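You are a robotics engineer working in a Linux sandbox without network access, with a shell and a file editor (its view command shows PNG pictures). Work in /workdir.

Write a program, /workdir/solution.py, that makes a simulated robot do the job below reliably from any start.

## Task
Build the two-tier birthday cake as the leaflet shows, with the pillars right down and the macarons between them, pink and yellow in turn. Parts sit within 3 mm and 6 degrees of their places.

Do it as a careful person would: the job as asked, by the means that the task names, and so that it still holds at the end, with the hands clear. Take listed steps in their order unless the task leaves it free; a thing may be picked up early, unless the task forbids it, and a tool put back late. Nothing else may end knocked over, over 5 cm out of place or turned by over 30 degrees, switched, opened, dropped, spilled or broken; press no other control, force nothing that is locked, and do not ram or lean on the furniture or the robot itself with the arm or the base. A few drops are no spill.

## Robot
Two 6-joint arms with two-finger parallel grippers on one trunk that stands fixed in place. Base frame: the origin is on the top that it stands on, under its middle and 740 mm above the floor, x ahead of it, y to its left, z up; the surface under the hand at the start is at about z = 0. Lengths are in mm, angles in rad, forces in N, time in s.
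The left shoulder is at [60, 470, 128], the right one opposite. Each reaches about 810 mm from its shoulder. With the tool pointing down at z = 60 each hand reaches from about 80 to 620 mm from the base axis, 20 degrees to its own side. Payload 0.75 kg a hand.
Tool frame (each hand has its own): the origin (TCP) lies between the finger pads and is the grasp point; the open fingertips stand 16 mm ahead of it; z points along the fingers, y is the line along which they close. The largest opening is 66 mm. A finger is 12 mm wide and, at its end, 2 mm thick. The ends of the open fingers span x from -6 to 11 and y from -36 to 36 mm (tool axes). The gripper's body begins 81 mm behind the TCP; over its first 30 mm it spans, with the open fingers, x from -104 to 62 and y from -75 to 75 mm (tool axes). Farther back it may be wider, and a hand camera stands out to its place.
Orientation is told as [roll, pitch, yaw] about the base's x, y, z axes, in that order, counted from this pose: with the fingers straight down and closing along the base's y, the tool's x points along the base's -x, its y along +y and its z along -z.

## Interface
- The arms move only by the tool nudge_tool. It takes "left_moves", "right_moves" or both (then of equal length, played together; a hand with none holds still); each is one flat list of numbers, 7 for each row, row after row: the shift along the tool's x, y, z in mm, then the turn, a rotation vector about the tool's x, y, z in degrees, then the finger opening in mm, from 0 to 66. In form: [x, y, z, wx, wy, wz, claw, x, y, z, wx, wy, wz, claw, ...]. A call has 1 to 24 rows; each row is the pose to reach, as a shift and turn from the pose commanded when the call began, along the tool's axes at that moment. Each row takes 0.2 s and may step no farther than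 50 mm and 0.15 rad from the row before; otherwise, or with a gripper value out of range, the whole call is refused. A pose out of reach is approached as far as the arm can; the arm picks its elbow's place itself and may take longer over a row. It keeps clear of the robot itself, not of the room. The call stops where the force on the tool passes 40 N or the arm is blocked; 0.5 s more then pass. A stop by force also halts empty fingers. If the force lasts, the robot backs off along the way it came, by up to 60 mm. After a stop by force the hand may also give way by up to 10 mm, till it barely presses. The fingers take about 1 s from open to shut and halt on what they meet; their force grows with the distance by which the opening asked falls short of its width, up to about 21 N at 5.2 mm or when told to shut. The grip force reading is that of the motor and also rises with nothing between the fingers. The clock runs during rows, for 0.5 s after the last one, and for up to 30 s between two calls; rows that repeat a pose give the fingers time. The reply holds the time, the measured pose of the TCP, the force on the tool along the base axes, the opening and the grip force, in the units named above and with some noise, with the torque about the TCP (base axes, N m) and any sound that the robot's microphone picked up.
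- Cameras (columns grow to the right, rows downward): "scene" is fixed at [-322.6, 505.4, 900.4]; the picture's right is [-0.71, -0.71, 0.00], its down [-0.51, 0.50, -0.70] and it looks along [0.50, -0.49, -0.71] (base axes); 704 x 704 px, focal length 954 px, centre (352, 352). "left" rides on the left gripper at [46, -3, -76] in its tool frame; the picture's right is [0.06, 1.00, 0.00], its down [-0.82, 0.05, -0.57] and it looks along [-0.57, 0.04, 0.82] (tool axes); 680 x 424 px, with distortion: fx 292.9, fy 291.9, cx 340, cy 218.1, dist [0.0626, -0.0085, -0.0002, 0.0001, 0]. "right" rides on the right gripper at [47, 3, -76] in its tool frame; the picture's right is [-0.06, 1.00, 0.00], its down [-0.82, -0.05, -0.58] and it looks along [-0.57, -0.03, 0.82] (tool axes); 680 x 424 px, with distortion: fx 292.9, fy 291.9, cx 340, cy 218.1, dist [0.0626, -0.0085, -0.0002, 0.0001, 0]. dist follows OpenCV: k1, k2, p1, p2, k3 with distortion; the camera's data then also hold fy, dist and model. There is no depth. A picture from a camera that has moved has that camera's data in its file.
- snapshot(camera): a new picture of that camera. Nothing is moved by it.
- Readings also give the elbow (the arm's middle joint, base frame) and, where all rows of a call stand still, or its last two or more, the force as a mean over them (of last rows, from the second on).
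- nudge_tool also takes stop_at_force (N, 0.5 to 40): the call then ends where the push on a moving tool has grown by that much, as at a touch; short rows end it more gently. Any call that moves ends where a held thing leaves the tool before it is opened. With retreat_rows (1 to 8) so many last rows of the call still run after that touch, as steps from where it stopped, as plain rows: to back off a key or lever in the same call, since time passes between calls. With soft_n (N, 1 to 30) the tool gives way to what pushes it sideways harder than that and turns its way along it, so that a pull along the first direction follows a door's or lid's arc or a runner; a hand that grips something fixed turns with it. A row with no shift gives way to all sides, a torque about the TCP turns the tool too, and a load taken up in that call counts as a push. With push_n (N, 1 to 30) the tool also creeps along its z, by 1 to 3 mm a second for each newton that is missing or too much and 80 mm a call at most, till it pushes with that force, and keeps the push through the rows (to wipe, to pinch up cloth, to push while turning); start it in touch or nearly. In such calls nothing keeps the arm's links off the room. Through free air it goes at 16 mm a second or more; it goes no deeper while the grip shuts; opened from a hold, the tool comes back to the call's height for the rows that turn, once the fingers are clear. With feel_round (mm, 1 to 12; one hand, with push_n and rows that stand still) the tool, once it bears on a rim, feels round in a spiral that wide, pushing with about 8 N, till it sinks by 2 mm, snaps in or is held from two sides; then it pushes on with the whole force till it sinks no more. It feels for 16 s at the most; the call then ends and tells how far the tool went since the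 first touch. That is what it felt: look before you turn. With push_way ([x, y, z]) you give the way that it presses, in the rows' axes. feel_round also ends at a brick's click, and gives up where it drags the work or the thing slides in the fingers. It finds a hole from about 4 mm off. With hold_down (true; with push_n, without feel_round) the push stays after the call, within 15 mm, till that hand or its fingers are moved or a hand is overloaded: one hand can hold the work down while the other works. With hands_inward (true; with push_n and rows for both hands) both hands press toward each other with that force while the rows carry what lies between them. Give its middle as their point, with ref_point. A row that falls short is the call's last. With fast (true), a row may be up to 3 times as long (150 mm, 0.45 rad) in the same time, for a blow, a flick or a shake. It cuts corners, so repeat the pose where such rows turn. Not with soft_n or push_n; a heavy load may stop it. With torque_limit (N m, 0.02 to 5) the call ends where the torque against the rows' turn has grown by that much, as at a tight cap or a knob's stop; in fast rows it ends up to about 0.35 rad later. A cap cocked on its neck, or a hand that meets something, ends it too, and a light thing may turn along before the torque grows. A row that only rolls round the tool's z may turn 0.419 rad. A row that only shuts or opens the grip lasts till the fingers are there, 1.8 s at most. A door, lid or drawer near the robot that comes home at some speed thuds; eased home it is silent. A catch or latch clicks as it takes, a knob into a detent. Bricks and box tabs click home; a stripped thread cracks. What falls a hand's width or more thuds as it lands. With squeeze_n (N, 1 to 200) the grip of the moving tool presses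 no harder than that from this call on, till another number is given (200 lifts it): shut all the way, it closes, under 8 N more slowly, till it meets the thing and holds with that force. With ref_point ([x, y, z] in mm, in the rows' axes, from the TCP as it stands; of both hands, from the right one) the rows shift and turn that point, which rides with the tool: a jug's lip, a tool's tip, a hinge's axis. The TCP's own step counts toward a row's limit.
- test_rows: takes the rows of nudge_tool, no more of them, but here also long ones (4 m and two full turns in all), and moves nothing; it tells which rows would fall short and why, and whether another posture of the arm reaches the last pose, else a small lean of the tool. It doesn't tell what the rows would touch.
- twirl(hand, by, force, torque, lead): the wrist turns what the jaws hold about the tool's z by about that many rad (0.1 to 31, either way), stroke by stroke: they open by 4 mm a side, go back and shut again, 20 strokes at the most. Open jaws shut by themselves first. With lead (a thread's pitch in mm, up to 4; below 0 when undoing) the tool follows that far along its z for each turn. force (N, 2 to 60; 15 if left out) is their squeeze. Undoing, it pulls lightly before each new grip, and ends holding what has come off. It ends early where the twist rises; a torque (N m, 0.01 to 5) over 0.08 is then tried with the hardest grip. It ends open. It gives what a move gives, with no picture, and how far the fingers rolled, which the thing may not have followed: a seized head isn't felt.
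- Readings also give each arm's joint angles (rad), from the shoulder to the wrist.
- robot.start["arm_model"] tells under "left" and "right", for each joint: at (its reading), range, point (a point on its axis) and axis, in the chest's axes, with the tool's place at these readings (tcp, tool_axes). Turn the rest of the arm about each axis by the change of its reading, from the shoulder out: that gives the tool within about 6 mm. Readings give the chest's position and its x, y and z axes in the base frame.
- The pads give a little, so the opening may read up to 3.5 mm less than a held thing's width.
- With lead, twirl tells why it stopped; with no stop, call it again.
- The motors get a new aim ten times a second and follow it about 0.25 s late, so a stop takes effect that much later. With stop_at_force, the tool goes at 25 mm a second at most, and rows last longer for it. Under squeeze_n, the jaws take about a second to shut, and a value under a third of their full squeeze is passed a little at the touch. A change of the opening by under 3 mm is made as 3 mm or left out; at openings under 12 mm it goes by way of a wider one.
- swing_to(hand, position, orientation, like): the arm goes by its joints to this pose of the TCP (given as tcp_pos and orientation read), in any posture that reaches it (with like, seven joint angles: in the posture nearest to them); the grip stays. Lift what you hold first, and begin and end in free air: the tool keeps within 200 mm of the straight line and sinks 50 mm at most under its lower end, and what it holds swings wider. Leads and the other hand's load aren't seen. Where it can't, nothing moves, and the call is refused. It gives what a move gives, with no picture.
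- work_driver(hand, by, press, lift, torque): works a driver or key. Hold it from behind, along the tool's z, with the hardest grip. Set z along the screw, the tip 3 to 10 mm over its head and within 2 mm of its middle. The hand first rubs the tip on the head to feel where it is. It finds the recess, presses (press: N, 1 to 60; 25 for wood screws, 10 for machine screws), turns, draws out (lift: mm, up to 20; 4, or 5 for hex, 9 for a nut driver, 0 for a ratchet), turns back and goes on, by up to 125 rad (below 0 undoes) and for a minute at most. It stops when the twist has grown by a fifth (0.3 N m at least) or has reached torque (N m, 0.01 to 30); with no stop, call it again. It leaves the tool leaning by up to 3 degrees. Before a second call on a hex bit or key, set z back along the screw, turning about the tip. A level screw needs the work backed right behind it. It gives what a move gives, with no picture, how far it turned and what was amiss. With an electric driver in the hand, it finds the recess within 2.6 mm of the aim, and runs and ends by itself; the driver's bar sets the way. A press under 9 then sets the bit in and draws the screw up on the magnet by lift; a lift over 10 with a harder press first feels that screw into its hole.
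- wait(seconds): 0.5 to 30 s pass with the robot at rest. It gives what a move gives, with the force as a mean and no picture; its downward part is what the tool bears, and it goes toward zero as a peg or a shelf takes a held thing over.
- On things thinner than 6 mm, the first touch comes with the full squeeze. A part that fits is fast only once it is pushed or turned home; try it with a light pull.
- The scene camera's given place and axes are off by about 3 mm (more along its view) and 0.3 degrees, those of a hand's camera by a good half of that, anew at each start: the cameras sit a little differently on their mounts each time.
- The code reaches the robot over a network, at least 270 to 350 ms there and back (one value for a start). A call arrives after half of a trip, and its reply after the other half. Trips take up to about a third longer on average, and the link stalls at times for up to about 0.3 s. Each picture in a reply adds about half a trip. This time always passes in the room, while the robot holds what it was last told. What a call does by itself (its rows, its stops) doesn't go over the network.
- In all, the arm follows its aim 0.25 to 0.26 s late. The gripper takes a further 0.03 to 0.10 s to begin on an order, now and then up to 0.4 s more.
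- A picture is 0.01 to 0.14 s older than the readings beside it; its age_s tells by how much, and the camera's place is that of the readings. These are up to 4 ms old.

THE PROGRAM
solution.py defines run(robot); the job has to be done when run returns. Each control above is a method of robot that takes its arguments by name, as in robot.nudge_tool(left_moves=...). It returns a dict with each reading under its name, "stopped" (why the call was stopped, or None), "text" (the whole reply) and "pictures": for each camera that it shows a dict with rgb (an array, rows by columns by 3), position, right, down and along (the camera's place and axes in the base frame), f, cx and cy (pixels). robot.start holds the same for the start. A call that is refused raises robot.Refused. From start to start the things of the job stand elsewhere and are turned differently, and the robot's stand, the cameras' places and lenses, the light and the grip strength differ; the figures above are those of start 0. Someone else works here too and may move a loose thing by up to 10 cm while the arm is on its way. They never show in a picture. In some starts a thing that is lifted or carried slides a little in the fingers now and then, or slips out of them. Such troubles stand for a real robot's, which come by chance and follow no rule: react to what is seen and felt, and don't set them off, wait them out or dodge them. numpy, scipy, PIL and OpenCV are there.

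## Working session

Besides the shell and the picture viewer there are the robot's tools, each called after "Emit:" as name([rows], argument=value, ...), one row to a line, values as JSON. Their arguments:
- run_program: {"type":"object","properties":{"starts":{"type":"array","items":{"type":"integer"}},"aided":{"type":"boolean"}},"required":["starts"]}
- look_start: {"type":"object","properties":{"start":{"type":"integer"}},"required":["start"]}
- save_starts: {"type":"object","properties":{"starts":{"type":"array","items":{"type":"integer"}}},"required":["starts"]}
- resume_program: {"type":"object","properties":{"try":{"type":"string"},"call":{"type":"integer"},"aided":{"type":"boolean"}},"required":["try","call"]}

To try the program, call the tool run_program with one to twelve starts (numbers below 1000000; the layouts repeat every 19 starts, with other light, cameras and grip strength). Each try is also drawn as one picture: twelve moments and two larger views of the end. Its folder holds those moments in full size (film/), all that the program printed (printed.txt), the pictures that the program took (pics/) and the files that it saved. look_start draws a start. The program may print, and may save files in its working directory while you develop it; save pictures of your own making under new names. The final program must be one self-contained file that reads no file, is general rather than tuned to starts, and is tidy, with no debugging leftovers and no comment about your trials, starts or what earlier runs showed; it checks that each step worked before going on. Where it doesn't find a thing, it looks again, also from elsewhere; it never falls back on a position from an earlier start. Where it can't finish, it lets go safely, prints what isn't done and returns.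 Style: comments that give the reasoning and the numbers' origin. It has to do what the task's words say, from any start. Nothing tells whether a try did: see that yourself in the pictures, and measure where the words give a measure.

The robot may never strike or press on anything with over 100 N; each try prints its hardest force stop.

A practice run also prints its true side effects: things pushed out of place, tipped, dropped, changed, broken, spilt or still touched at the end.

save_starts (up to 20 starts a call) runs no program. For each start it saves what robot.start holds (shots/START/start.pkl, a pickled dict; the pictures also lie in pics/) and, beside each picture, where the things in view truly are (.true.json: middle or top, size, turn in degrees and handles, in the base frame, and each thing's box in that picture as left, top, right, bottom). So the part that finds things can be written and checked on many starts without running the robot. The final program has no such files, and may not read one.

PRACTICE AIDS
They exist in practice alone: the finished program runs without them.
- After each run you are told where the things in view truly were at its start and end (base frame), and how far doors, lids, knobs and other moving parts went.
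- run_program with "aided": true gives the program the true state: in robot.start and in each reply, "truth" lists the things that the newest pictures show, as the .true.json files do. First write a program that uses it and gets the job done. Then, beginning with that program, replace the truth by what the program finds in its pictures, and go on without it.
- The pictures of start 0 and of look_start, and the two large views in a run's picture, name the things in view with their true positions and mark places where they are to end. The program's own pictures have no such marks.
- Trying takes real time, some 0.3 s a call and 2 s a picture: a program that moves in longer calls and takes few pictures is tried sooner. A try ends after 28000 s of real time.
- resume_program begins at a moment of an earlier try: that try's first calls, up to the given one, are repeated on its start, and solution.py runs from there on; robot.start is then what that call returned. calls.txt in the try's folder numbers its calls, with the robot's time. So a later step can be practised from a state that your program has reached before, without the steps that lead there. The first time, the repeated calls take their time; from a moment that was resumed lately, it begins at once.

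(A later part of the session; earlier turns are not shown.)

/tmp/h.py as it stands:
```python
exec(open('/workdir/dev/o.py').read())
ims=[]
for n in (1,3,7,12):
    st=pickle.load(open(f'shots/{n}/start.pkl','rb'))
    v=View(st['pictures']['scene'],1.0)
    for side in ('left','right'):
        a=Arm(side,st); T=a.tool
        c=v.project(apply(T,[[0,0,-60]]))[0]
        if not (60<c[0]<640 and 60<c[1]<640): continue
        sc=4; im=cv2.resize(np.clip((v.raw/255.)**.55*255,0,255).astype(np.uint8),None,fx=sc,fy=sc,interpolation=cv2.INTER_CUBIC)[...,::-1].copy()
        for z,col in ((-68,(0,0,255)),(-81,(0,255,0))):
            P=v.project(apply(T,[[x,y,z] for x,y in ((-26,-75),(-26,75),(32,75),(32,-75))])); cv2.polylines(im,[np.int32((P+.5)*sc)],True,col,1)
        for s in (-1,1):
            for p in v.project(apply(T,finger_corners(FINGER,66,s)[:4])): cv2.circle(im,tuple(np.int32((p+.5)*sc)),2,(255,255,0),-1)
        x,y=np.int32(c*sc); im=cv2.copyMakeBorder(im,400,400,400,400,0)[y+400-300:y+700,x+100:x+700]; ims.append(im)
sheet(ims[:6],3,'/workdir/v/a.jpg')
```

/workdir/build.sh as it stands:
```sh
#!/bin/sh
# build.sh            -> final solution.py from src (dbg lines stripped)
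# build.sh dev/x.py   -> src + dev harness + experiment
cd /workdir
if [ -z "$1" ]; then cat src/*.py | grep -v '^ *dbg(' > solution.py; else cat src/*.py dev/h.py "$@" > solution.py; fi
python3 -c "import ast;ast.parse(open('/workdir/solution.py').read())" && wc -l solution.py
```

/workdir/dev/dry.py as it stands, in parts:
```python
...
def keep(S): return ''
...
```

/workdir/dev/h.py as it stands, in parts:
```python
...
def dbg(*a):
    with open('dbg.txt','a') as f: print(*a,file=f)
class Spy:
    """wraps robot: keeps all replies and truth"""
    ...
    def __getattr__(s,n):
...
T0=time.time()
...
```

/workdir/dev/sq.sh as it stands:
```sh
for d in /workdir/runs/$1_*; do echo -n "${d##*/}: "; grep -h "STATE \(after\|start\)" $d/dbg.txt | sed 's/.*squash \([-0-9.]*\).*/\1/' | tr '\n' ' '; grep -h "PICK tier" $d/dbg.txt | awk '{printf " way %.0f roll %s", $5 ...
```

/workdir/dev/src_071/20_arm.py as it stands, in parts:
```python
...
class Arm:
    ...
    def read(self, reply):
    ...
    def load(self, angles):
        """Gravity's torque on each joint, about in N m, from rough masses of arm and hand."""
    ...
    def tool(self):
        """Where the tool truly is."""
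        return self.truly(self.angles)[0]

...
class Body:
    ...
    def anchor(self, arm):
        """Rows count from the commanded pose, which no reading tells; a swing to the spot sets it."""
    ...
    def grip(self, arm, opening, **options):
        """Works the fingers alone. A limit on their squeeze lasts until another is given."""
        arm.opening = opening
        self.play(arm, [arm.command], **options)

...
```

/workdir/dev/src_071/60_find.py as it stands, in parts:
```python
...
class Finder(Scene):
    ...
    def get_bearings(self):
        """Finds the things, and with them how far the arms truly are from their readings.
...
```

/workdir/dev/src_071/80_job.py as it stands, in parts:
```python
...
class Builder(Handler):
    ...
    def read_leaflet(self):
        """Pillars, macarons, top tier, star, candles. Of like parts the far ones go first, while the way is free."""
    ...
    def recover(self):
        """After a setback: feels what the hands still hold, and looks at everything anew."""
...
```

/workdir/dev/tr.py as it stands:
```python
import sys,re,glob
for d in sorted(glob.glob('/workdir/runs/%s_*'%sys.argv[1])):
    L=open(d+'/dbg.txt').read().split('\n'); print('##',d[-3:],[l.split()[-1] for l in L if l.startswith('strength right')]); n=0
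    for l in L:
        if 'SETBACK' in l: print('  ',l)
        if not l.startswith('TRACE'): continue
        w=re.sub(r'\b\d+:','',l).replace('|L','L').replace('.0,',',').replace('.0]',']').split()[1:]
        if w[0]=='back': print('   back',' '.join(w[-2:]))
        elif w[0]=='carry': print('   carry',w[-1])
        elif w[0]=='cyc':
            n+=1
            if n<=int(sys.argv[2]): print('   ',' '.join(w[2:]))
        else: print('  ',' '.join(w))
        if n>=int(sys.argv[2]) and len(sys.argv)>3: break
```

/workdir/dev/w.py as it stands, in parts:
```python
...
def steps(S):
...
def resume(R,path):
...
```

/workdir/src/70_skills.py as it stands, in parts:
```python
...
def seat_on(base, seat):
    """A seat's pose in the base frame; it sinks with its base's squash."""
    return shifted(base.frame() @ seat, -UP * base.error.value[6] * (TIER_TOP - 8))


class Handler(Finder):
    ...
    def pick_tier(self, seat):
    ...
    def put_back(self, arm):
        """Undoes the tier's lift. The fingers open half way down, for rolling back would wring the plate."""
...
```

```bash
cd /workdir; for d in runs/071_*; do echo "## $d"; grep -v '~~' $d/dbg.txt | grep -A12 'PICK tier' | grep 'PICK\|around\|held droop\|seen droop' | head -5 | cut -c1-150; done; cat dev/e36.py
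```

```text
## runs/071_start107
PICK tier right 5.657016704538382 90.89166007811221 1.0 call 317 571.8
   around [-0.18 -0.19 -1.04] TRUE [390.0, -312.0, 69.0] tilt 0 yaw -89.0 est-true [ 4.  -0.5  4. ]
   held droop 2.6 gap 11.2 gf 6.9
   seen droop 3.3 squash 0.194 TRUE [392.0, -308.0, 106.0] tilt 3 yaw -89.0 est-true [ 3.7 -0.6  4.2]
   held droop 2.6 gap 11.2 gf 7.4
## runs/071_start108
PICK tier right 5.74615243959982 98.2929257993274 1.0000000000000004 call 338 639.6
   around [-0.45 -0.   -0.99] TRUE [381.0, -314.0, 69.0] tilt 0 yaw -97.0 est-true [5.8 1.2 4. ]
   held droop 2.9 gap 11.3 gf 7.5
   seen droop 3.7 squash 0.190 TRUE [381.0, -310.0, 104.0] tilt 4 yaw -97.0 est-true [6.3 2.2 3.9]
   held droop 2.9 gap 11.3 gf 7.5
## runs/071_start109
PICK tier right 0.6546363725428268 81.99088034047212 0.9999999999999999 call 327 627.5
   around [-0.51  0.1   0.48] TRUE [253.0, -330.0, 69.0] tilt 0 yaw -114.0 est-true [5.4 1.9 4. ]
   held droop 5.4 gap 12.2 gf 7.3
   seen droop 5.4 squash 0.178 TRUE [253.0, -326.0, 103.0] tilt 5 yaw -114.0 est-true [4.4 2.8 4.9]
   held droop 5.4 gap 12.2 gf 7.6
## runs/071_start110
PICK tier right 5.500803165788114 101.90667755973845 1.0000000000000002 call 339 623.1
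   around [0.63 0.65 0.57] TRUE [384.0, -281.0, 69.0] tilt 0 yaw -78.0 est-true [ 3.1 -1.1  4. ]
   held droop 4.3 gap 11.8 gf 7.3
   seen droop 3.8 squash 0.176 TRUE [384.0, -277.0, 105.0] tilt 4 yaw -79.0 est-true [ 2.9 -0.5  4.5]
   held droop 6.6 gap 12.6 gf 7.2
## runs/071_start111
PICK tier right 4.521725293288533 86.14627562006898 0.9999999999999999 call 308 563.5
   around [-0.33  0.05 -0.24] TRUE [267.0, -289.0, 69.0] tilt 0 yaw -109.0 est-true [3.6 1.8 4. ]
   held droop 7.2 gap 12.8 gf 6.7
   seen droop 7.0 squash 0.177 TRUE [268.0, -287.0, 102.0] tilt 7 yaw -109.0 est-true [3.  4.  5.6]
   held droop 7.2 gap 12.8 gf 6.9
## runs/071_start112
PICK tier right 4.842684637868237 77.32210301517776 0.9999999999999998 call 360 680.5
   around [-0.37  0.31  0.55] TRUE [437.0, -202.0, 69.0] tilt 0 yaw -103.0 est-true [ 5.6 -0.7  4. ]
   held droop 0.0 gap 5.9 gf 6.2
   seen droop 5.4 squash 0.376 TRUE [439.0, -206.0, 119.0] tilt 10 yaw -104.0 est-true [ 8.8 -1.7 -1.7]
   held droop 0.0 gap 5.9 gf 5.9
## runs/071_start113
PICK tier right 5.045847053734703 86.9098079082365 1.0000000000000002 call 299 587.0
   around [-0.54  0.51  0.81] TRUE [257.0, -250.0, 69.0] tilt 0 yaw -93.0 est-true [ 7.2 -0.5  4. ]
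   held droop 8.6 gap 13.3 gf 6.4
   seen droop 8.5 squash 0.167 TRUE [257.0, -245.0, 102.0] tilt 8 yaw -95.0 est-true [6.7 1.1 2.7]
   held droop 8.6 gap 13.3 gf 6.7
## runs/071_start114
PICK tier right 2.746399124441637 -1.0908615087702334 -0.9999999999999998 call 333 624.2
   around [-0.63  0.48  0.18] TRUE [299.0, -274.0, 69.0] tilt 0 yaw -106.0 est-true [-1.3 -0.5  4. ]
   held droop 6.3 gap 12.5 gf 6.7
   seen droop 7.2 squash 0.116 TRUE [303.0, -273.0, 101.0] tilt 6 yaw -106.0 est-true [ 0.5 -3.   2.2]
   held droop 6.3 gap 12.5 gf 6.8
## runs/071_start115
PICK tier right 5.425661382143888 93.06369721809038 0.9999999999999998 call 311 582.3
   around [ 0.61 -0.46  0.23] TRUE [356.0, -193.0, 69.0] tilt 0 yaw -102.0 est-true [4.8 4.6 4. ]
   held droop 7.4 gap 12.9 gf 6.3
   seen droop 7.3 squash 0.160 TRUE [356.0, -189.0, 99.0] tilt 7 yaw -103.0 est-true [5.  4.7 3.4]
   held droop 7.4 gap 12.9 gf 7.2
## runs/071_start116
PICK tier right 5.526639258474905 -19.034299687152956 -1.0000000000000002 call 345 607.6
   around [ 0.53 -0.97  0.44] TRUE [380.0, -386.0, 69.0] tilt 0 yaw -110.0 est-true [2.9 1.  4. ]
   held droop 1.4 gap 10.8 gf 7.2
   seen droop 0.9 squash 0.185 TRUE [381.0, -388.0, 109.0] tilt 1 yaw -109.0 est-true [ 4.1 -1.7  4. ]
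   held droop 1.4 gap 10.8 gf 7.1
## runs/071_start117
PICK tier right 5.354639819102189 103.47017135423789 1.0 call 329 593.5
   around [-0.47 -0.02  0.09] TRUE [315.0, -212.0, 69.0] tilt 0 yaw -92.0 est-true [2.4 0.3 4. ]
   held droop 2.6 gap 11.2 gf 7.1
   seen droop 2.0 squash 0.167 TRUE [314.0, -210.0, 107.0] tilt 2 yaw -91.0 est-true [2.  1.5 4.3]
   held droop 2.6 gap 11.2 gf 7.3
## runs/071_start118
PICK tier right 5.3354954595849495 4.242582392627444 -0.9999999999999997 call 313 556.7
   around [ 0.03 -0.09  0.62] TRUE [370.0, -271.0, 69.0] tilt 0 yaw -71.0 est-true [-2.1  0.4  4. ]
   held droop 7.7 gap 13.0 gf 7.4
   seen droop 8.0 squash 0.180 TRUE [374.0, -270.0, 100.0] tilt 8 yaw -69.0 est-true [ 0.6 -0.7  4.9]
   held droop 7.7 gap 13.0 gf 6.8
def run(robot):
    R=Spy(robot); S=Builder(R); box={}
    def note(tag,arm):
        R.snapshot(camera=arm.side); t=R.truth['small white cake'][0]; c=np.array(t['centre'],float)
        if 'off' not in box: box['off']=apply(S.tier.frame(),[0,0,19])-c; box['c0']=c; box['h']=unit(arm.tool[:3,2]*[1,1,0])
        h=box['h']; a=np.radians(t['tilt']); cc=c+box['off']; u=h*np.cos(a)-UP*np.sin(a); n=h*np.sin(a)+UP*np.cos(a); o=cc-19*n
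        s=np.sign(arm.tool[2,1]); lo=apply(arm.tool,[3.6,-s*arm.read_gap/2,16.6])-o; hi=apply(arm.tool,[3.6,s*arm.read_gap/2,16.6])-o
        dbg('STEP %-7s pic %d moved %.1f %.1f tilt %d | lower tip depth %.1f h %.1f | upper %.1f h %.1f | dip %.1f gap %.1f F %.1f'%(tag,R.n,(c-box['c0'])@h,(c-box['c0'])[2],t['tilt'],72+lo@u,lo@n,72+hi@u,hi@n,-np.degrees(np.arcsin(arm.tool[2,2])),arm.read_gap,arm.squeeze))
    try:
        for arm in S.arms: S.anchor(arm)
        for arm in S.arms: S.rest(arm)
        S.get_bearings(); S.steps=S.read_leaflet(); S.step=step=S.steps[8]
        seat=seat_on(step.base,step.seat); tier=S.tier; room=S.room([tier]); arm=S.right
        _,grip=best_carrying(arm,room,tier.frame(),seat)
        lift=lifting(tier.frame()@grip); arm.opening=OPEN_FOR_PLATE
        S.travel(arm,backed(lift[0],70)); eyes=S.watch(arm,[lift[0],lift[-1]],tier.place+UP*52,WIDE_VIEW)
        S.close_in(arm,tier,inverse(tier.frame())@backed(lift[0],SHORT_OF_CAKE),(66,27),eyes); note('entry',arm)
        dump(S,'entry.pkl') if 0 else None
        lift=lifting(tier.frame()@grip)
        S.grip(arm,18,squeeze_n=200.); note('narrow',arm)
        S.move(arm,lift[0],step=2.0); note('deep',arm)
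        for k in (1,2,3): S.move(arm,lift[k],step=3.0); note('up%d'%k,arm)
        S.shut_on(arm,tier,5.5); note('shut',arm); S.take(R.wait(seconds=1.0)); note('wait',arm)
        for k in (4,5): S.roll(arm,[lift[k]],1.5); note('up%d'%k,arm)
    except Exception: dbg(traceback.format_exc()); print(traceback.format_exc()[-500:])
```

```bash
cd /workdir; cat > dev/e37.py <<'EOF'
def run(robot):
    R=Spy(robot); S=load(open('/workdir/dev/resume.txt').read().split()[0]); S.robot=R
    take=S.take; trace=[]; lim=[0]
    nudge=R.__getattr__('nudge_tool')
    def nn(**k):
        if 'squeeze_n' in k: lim[0]=k['squeeze_n']
        return nudge(**k)
    R.nudge_tool=nn
    def logged(reply):
        out=take(reply)
        for a in S.arms:
            if a.opening<20: trace.append('%s%s:%.1f/%.1f%s'%('' if trace and trace[-1][1]==lim[0] else '|L%.1f '%lim[0],'%.0f'%a.tool[2,3],a.read_gap,a.squeeze,'!'*bool(reply['stopped']))); trace[-1]=(trace[-1],lim[0])
        return out
    S.take=logged
    try:
        step=S.steps[8]; arm=S.pick_tier(seat_on(step.base,step.seat))
    except Exception: dbg(traceback.format_exc()); print(traceback.format_exc()[-500:])
    print('TRACE',' '.join(t for t,_ in trace)); dbg('TRACE',' '.join(t for t,_ in trace))
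EOF
echo /workdir/runs/071_start112/st360.pkl > dev/resume.txt; ./build.sh dev/e37.py
```

```text
2314 solution.py
```

Emit:
resume_program(try="071_start112", call=360, aided=true)

```text
start 112: the program ran to its end; ended at 738 s after 26 calls; force stops 0; side effects: tc upper is still touched; picture: runs/072_start112/film.png
truly, at the start (base frame, mm): large blue cake middle [311.0, 50.0, 35.0], turned -105.0 degrees; white cake pillar middle [239.0, 370.0, 59.0], turned -64.0 degrees; white cake pillar middle [259.0, 329.0, 59.0], turned -64.0 degrees; white cake pillar middle [278.0, 289.0, 59.0], turned -64.0 degrees; white cake pillar middle [298.0, 249.0, 59.0], turned -64.0 degrees; pink macaron middle [314.0, -134.0, 11.0], turned -107.0 degrees; yellow macaron middle [186.0, -135.0, 11.0], turned -93.0 degrees; pink macaron middle [199.0, -305.0, 11.0], turned -104.0 degrees; yellow macaron middle [367.0, -302.0, 11.0], turned -73.0 degrees; small white cake middle [437.0, -202.0, 69.0], turned -103.0 degrees; red candle middle [400.0, 390.0, 45.0], turned -90.0 degrees; red candle middle [400.0, 350.0, 45.0], turned -90.0 degrees; red candle middle [400.0, 270.0, 45.0], turned -90.0 degrees; red candle middle [400.0, 230.0, 45.0], turned -90.0 degrees; gold star topper middle [315.0, 476.0, 6.0], turned 84.0 degrees; candle block middle [400.0, 310.0, 13.0], turned -90.0 degrees
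truly, at the end (base frame, mm): large blue cake middle [311.0, 50.0, 35.0], turned -105.0 degrees; white cake pillar middle [262.0, 22.0, 67.0], turned -30.0 degrees; white cake pillar middle [282.0, 99.0, 67.0], turned -90.0 degrees; pink macaron middle [329.0, 119.0, 81.0], turned -168.0 degrees; yellow macaron middle [241.0, 68.0, 81.0], turned -3.0 degrees; pink macaron middle [292.0, -20.0, 81.0], turned -163.0 degrees; yellow macaron middle [380.0, 32.0, 81.0], turned -132.0 degrees; small white cake middle [441.0, -200.0, 104.0], turned -104.0 degrees; red candle middle [400.0, 230.0, 45.0], turned -90.0 degrees; gold star topper middle [315.0, 476.0, 6.0], turned 84.0 degrees; steel riser ring middle [437.0, -202.0, 25.0], turned -103.0 degrees; lid middle [690.0, -500.0, 93.0], turned -102.0 degrees; honey jar middle [690.0, -500.0, 48.0], turned -102.0 degrees; cake leaflet middle [651.0, 34.0, 133.0], turned -89.0 degrees; pillar block middle [268.0, 309.0, 18.0], turned -63.0 degrees
TRACE |L200.0 61:18.5/0.1 57:18.5/0.0 76:18.5/0.6 |L4.9 75:12.8/3.6 74:11.0/5.1 82:13.0/6.3 78:12.1/4.5 71:11.0/3.1 64:10.1/1.9 68:10.3/3.7 77:11.2/7.1 85:11.2/6.5 97:11.2/7.2 |L5.6 97:11.2/7.4
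```

```bash
cd /workdir; cat runs/072_start112/calls.txt | tail -26; for f in dev/e2[0-9].py dev/e3[0-4].py; do echo "== $f"; grep -n 'grip(\|squeeze_n' $f | cut -c1-200 | head -4; done
```

```text
361 686.3 s nudge_tool
362 690.5 s nudge_tool
363 691.6 s nudge_tool
364 691.9 s snapshot
365 692.5 s snapshot
366 694.6 s nudge_tool
367 695.0 s snapshot
368 695.5 s snapshot
369 697.9 s nudge_tool
370 699.0 s nudge_tool
371 700.2 s nudge_tool
372 702.2 s nudge_tool
373 706.5 s nudge_tool
374 708.0 s nudge_tool
375 709.8 s wait
376 713.3 s nudge_tool
377 716.4 s nudge_tool
378 719.6 s nudge_tool
379 722.5 s nudge_tool
380 725.1 s nudge_tool
381 728.5 s nudge_tool
382 732.0 s nudge_tool
383 735.4 s nudge_tool
384 736.4 s nudge_tool
385 736.8 s snapshot
386 737.3 s snapshot
== dev/e20.py
== dev/e21.py
== dev/e22.py
== dev/e23.py
== dev/e24.py
26:            if sq: S.grip(arm,0,squeeze_n=sq)
== dev/e25.py
8:        grip(arm,opening,**o)
9:        if 'squeeze_n' in o: last['sq']=o['squeeze_n']; last['arm']=arm; dbg('   grip sq %.2f gap %.1f gf %.1f'%(o['squeeze_n'],arm.read_gap,arm.squeeze))
20:                    last['raised']=1; sq=last['sq']; S.grip(last['arm'],0,squeeze_n=sq*1.13)
33:                        S.grip(arm,0,squeeze_n=sq*(0.82-0.04*k)); S.move(arm,shifted(flat,[0,15*(k%2),0]),step=10)
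== dev/e26.py
31:    if firmer>squeeze: S.grip(arm,0,squeeze_n=float(firmer))
== dev/e27.py
35:    if firmer>squeeze: S.grip(arm,0,squeeze_n=float(firmer))
== dev/e28.py
31:        o=R.nudge_tool(right_moves=[0.]*6+[start],squeeze_n=200); t0=o['time_s']
35:        L=[rd(R.nudge_tool(right_moves=mv,squeeze_n=sq))]+[rd(R.wait(seconds=0.5)) for _ in range(waits)]
== dev/e29.py
31:        o=R.nudge_tool(right_moves=[0.]*6+[start],squeeze_n=200); t0=o['time_s']
35:        L=[rd(R.nudge_tool(right_moves=mv,squeeze_n=sq))]+[rd(R.wait(seconds=0.5)) for _ in range(waits)]
41:    def still(op,sq): return rd(R.nudge_tool(right_moves=[0.]*6+[op],squeeze_n=sq))
43:        o=R.nudge_tool(right_moves=[0.]*6+[27.],squeeze_n=200); t0=o['time_s']
== dev/e30.py
43:        for sq in [1.]+list(np.linspace(1,squeeze,9)): S.grip(arm,0,squeeze_n=float(sq))
47:        for sq in (1.,1.,1.5,2.): S.grip(arm,0,squeeze_n=float(sq))
52:                sq=min(sq+0.7,squeeze,arm.squeeze*1.4); dbg('  limit %.1f'%sq); S.grip(arm,0,squeeze_n=float(sq))
54:        S.grip(arm,float(mode[1:]),squeeze_n=200); hold()
== dev/e31.py
9:        if 'squeeze_n' in k: lim[0]=k['squeeze_n']
22:        for arm in S.arms: S.grip(arm,0); dbg('strength',arm.side,arm.squeeze); S.grip(arm,66)
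== dev/e32.py
40:        S.grip(arm,op,squeeze_n=200); hold(); k=0
46:        for lim in lims: S.grip(arm,0,squeeze_n=lim)
47:        trace.append('DN'); S.roll(arm,[t for t in lift[2:-1][::-1] if t[2,3]<arm.tool[2,3]-2] or [lift[2]]); S.grip(arm,0)
48:        trace.append('UP'); S.roll(arm,lift[3:]); S.grip(arm,0)
== dev/e33.py
39:        S.grip(arm,0,squeeze_n=lims[0]); trace.append('t%d'%true()['tilt']); S.grip(arm,0)
42:            S.move(arm,rolled(phi*(1-(k+1)/len(lims[1:]))),step=step,squeeze_n=lim); trace.append('t%d'%true()['tilt'])
43:        S.grip(arm,0)
45:        S.grip(arm,OPEN_FOR_PLATE,squeeze_n=200)
== dev/e34.py
9:        if 'squeeze_n' in k: lim[0]=k['squeeze_n']
22:            goal=askew(S.lift[0]); S.grip(arm,0,squeeze_n=sq); trace.append(('t%d'%R.truth['small white cake'][0]['tilt'],lim[0]))
25:            S.grip(arm,OPEN_FOR_PLATE,squeeze_n=200); S.move(arm,goal,step=8.); S.settle(arm,goal,PAD,sideways=1.2,upright=1.5,tries=4)
31:        for arm in S.arms: S.grip(arm,0); dbg('strength',arm.side,arm.squeeze); S.grip(arm,66)
```

```bash
cd /workdir; for r in 069 070; do python3 dev/tr.py $r 3 | grep -v 'back\|carry\|depth'; sh dev/sq.sh $r; done 2>&1 | cut -c1-200
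```

```text
## 100 ['24.4']
   pick L200.0 18.0/0.0 18.0/0.1 18.1/0.6 L5.5 13.5/3.0 12.4/4.4 13.3/7.0 12.4/4.0 10.9/3.3 11.1/3.4 10.2/4.9 11.1/7.6 11.1/7.6 11.1/7.3
   pick L200.0 18.3/0.0 18.1/0.1 18.4/0.5 L5.5 12.9/4.3 12.6/3.1 12.0/7.1 11.5/5.0 10.2/4.7 10.0/3.8 10.0/3.9 10.9/7.3 11.1/7.8 11.1/7.9
## t84 ['22.6']
   pick L200.0 17.7/0.0 17.7/0.1 17.7/0.5 L5.5 12.8/4.9 12.2/3.6 13.3/6.7 12.5/4.2 10.1/4.1 9.3/4.2 9.6/5.2 10.1/7.4 10.1/7.1 10.1/7.8
   pick L200.0 17.7/0.0 17.7/0.0 18.0/0.4 L5.5 12.5/4.4 12.2/3.9 13.3/7.5 12.2/3.4 10.4/4.2 9.3/4.8 9.6/5.2 10.1/7.8 10.1/7.7 10.1/7.8
## t85 ['20.3']
   pick L200.0 17.9/0.0 17.9/0.1 18.3/0.3 L5.5 12.9/9.7 12.1/4.4 12.9/6.4 12.1/4.7 10.9/3.3 9.8/3.7 10.1/4.1 11.3/7.6 11.3/7.7 11.3/7.4
   pick L200.0 17.9/0.1 17.9/0.1 18.3/0.4 L5.5 12.9/4.4 12.5/3.3 12.9/7.5 11.7/4.3 10.5/3.4 9.8/3.4 10.1/4.4 10.9/8.1 12.1/7.1 12.1/7.5
## t88 ['24.0']
   pick L200.0 17.7/0.1 17.7/0.1 17.7/0.6 L5.5 12.5/4.6 12.3/4.4 13.1/6.5 12.3/4.3 10.1/4.4 8.9/4.2 9.1/4.6 9.9/7.2 9.9/7.1 9.9/6.8
   pick L200.0 18.1/0.1 18.1/0.2 18.2/0.6 L5.5 12.5/4.0 11.0/5.1 11.8/7.9 11.2/6.1 10.4/2.6 9.7/4.5 9.7/4.4 10.6/7.4 10.8/8.2 10.8/7.8
## t90 ['18.7']
   pick L200.0 18.0/0.0 18.0/0.2 18.4/0.9 L5.5 13.0/4.5 11.9/4.3 13.0/7.1 12.2/5.5 11.2/4.1 10.1/3.2 10.1/5.7 10.4/7.5 10.4/7.3 10.4/7.6
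   pick L200.0 18.0/0.0 18.0/0.1 18.0/0.6 L5.5 13.0/4.8 12.6/3.6 14.0/6.5 12.6/3.5 10.8/4.5 10.4/4.0 10.1/5.7 10.8/7.4 10.8/7.9 10.8/7.6
## t95 ['20.2']
   pick L200.0 17.5/0.0 17.5/0.0 17.8/0.5 L5.5 13.2/3.1 12.0/4.3 13.0/6.7 12.2/4.9 10.1/5.4 9.6/2.8 10.1/4.5 11.0/7.5 11.0/7.1 11.0/7.6
   pick L200.0 18.0/0.0 18.0/0.4 18.2/0.4 L5.5 13.0/4.4 12.5/3.5 13.9/6.8 12.5/3.8 10.6/5.0 9.6/3.9 9.8/4.9 11.5/6.3 12.0/7.4 12.0/7.3
069_start100: -0.000 0.017 0.046  way 86 roll 0.9999999999999998 way 86 roll 0.9999999999999998
069_start84: -0.000 0.031 0.029  way 82 roll 0.9999999999999998 way -37 roll 0.9999999999999998
069_start85: -0.000 0.028 0.035  way 68 roll 1.0000000000000002 way -39 roll 1.0
069_start88: -0.000 0.047 0.081  way 91 roll 0.9999999999999998 way 91 roll 0.9999999999999998
069_start90: -0.000 -0.003 0.004  way 82 roll 0.9999999999999998 way 83 roll 0.9999999999999997
069_start95: -0.000 0.015 0.009  way -1 roll -1.0000000000000002 way 89 roll 1.0000000000000002
## 100 ['24.3']
   pick L200.0 18.0/0.1 18.0/0.1 18.1/0.1 L4.7 13.3/3.7 12.4/3.1 13.3/6.8 12.4/4.4 11.4/2.7 11.5/2.4 10.9/2.4 11.8/5.7 12.3/7.0 12.3/6.6
   pick L200.0 18.1/0.1 18.1/0.0 18.3/0.3 L4.7 13.5/3.0 13.0/2.0 14.4/6.7 12.9/3.0 11.8/1.9 11.1/2.6 10.9/3.5 11.8/6.4 13.3/7.5 13.3/6.6
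   trouble L4.7 13.3/7.1 13.3/7.2 13.3/7.6 13.3/7.3 13.3/7.2 13.3/7.1 18.9/6.4
   !!! SETBACK 1 the top tier is not held well
## t84 ['23.6']
   pick L200.0 17.7/0.0 17.7/0.0 17.7/0.6 L4.7 13.3/4.3 12.8/3.0 13.9/6.4 12.8/3.3 11.0/2.9 10.4/3.1 10.7/3.6 12.2/5.1 12.8/6.8 12.8/6.5
   pick L200.0 17.7/0.1 17.7/0.1 17.7/0.7 L4.7 12.5/3.5 12.5/3.5 14.5/6.0 13.0/2.9 11.6/2.2 10.7/2.4 10.7/3.2 11.9/6.7 13.0/6.7 13.0/6.4
## t85 ['20.3']
   pick L200.0 17.9/0.1 17.9/0.0 18.3/0.5 L4.7 13.3/2.9 12.5/3.5 14.4/6.3 12.5/4.1 10.9/3.4 10.1/4.3 10.1/4.1 11.7/6.9 12.9/7.0 12.9/7.1
   pick L200.0 17.9/0.1 17.9/0.1 17.9/0.5 L4.7 12.9/4.6 12.5/3.4 14.0/6.7 12.9/2.6 10.9/4.0 9.8/4.9 9.8/4.5 11.3/6.3 12.5/6.7 12.9/6.9
## t88 ['24.0']
   pick L200.0 17.7/0.0 17.7/0.0 17.7/0.5 L4.7 12.5/3.6 12.5/4.1 13.7/6.8 12.5/3.1 11.6/2.6 10.6/1.9 10.6/3.6 11.8/7.6 12.7/6.4 12.7/7.3
   pick L200.0 18.2/0.0 18.2/0.0 18.2/0.5 L4.7 12.9/3.9 12.7/3.7 13.9/6.8 11.6/4.3 11.0/2.3 10.1/2.8 10.3/3.7 11.2/6.8 12.3/6.9 12.5/7.1
## t90 ['18.8']
   pick L200.0 18.0/0.1 18.0/0.1 18.4/0.7 L4.7 13.0/4.4 12.6/3.7 14.0/7.0 13.0/3.7 11.2/4.1 10.8/2.6 10.4/4.7 11.5/6.6 12.6/6.7 13.0/6.5
   pick L200.0 17.6/0.1 17.6/0.3 18.0/0.7 L4.7 13.3/4.7 13.0/3.5 14.4/6.3 12.6/4.5 11.2/3.1 10.4/4.0 10.4/4.3 11.9/5.8 12.6/6.7 12.6/6.9
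## t95 ['20.2']
   pick L200.0 17.5/0.0 17.5/0.1 17.8/0.5 L4.7 13.0/4.1 12.5/3.3 14.6/6.4 13.2/3.0 11.3/2.7 10.3/2.4 10.6/3.5 12.0/5.5 13.9/6.1 13.9/6.8
   pick L200.0 17.8/0.1 17.8/0.0 18.0/0.8 L4.7 13.0/4.3 12.5/3.5 14.4/6.3 12.5/3.2 11.0/2.5 10.1/3.0 10.6/4.0 11.5/5.6 13.2/6.6 13.2/6.8
070_start100: -0.000 0.006 0.056  way 86 roll 0.9999999999999999 way 87 roll 0.9999999999999999
070_start84: -0.000 0.002 0.001  way 82 roll 0.9999999999999999 way 69 roll 0.9999999999999999
070_start85: -0.000 0.003 0.016  way 68 roll 0.9999999999999998 way 66 roll 0.9999999999999998
070_start88: -0.000 0.013 0.040  way 91 roll 1.0000000000000002 way 91 roll 1.0000000000000004
070_start90: -0.000 -0.005 -0.002  way 82 roll 1.0 way 82 roll 1.0000000000000002
070_start95: -0.000 -0.001 -0.000  way -1 roll -0.9999999999999999 way 88 roll 1.0
```

```bash
cd /workdir; cat > dev/e38.py <<'EOF'
def run(robot):
    R=Spy(robot); S=Builder(R); start=int(os.getcwd().split('start')[-1])
    take=S.take; trace=[]; lim=[0]
    nudge=R.__getattr__('nudge_tool')
    def nn(**k):
        if 'squeeze_n' in k: lim[0]=k['squeeze_n']
        return nudge(**k)
    R.nudge_tool=nn
    def logged(reply):
        out=take(reply)
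        for a in S.arms:
            if a.opening<20: trace.append('%s%s:%.1f/%.1f%s'%('' if trace and trace[-1][1]==lim[0] else '|L%.1f '%lim[0],'%.0f'%a.tool[2,3],a.read_gap,a.squeeze,'!'*bool(reply['stopped']))); trace[-1]=(trace[-1],lim[0])
        return out
    S.take=logged
    def flush(tag): dbg('TRACE',tag,' '.join(t for t,_ in trace)); trace.clear()
    roll=S.roll
    if start in (95,85,113,118): S.roll=lambda arm,st: roll(arm,(4,3,2,3,4,5) if len(st)==8 else st)
    rest=S.rest
    try:
        for arm in S.arms: S.anchor(arm)
        for arm in S.arms: S.rest(arm)
        for arm in S.arms: S.grip(arm,0); dbg('strength',arm.side,arm.squeeze); S.grip(arm,66)
        trace.clear()
        S.get_bearings(); S.steps=S.read_leaflet(); S.step=step=S.steps[8]
        for trial in range(6):
            dbg('TRIAL',trial)
            try:
                seat=seat_on(step.base,step.seat); arm=S.pick_tier(seat); flush('pick'); gap=arm.read_gap
                S.rest=lambda *a,**k: None
                S.put_back(arm); flush('back')
                if gap<8: break
            except Trouble as t:
                flush('trouble'); dbg('!!! SETBACK',trial,t); S.rest=rest
                S.recover()
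                for arm in S.arms:
                    if arm.held: S.put_back(arm); S.recover()
            if time.time()-T0>1200: break
    except Exception: dbg(traceback.format_exc()); print(traceback.format_exc()[-500:])
    dbg('END call',R.n,'t',R.t,keep(S))
EOF
./build.sh dev/e38.py
```

```text
2335 solution.py
```

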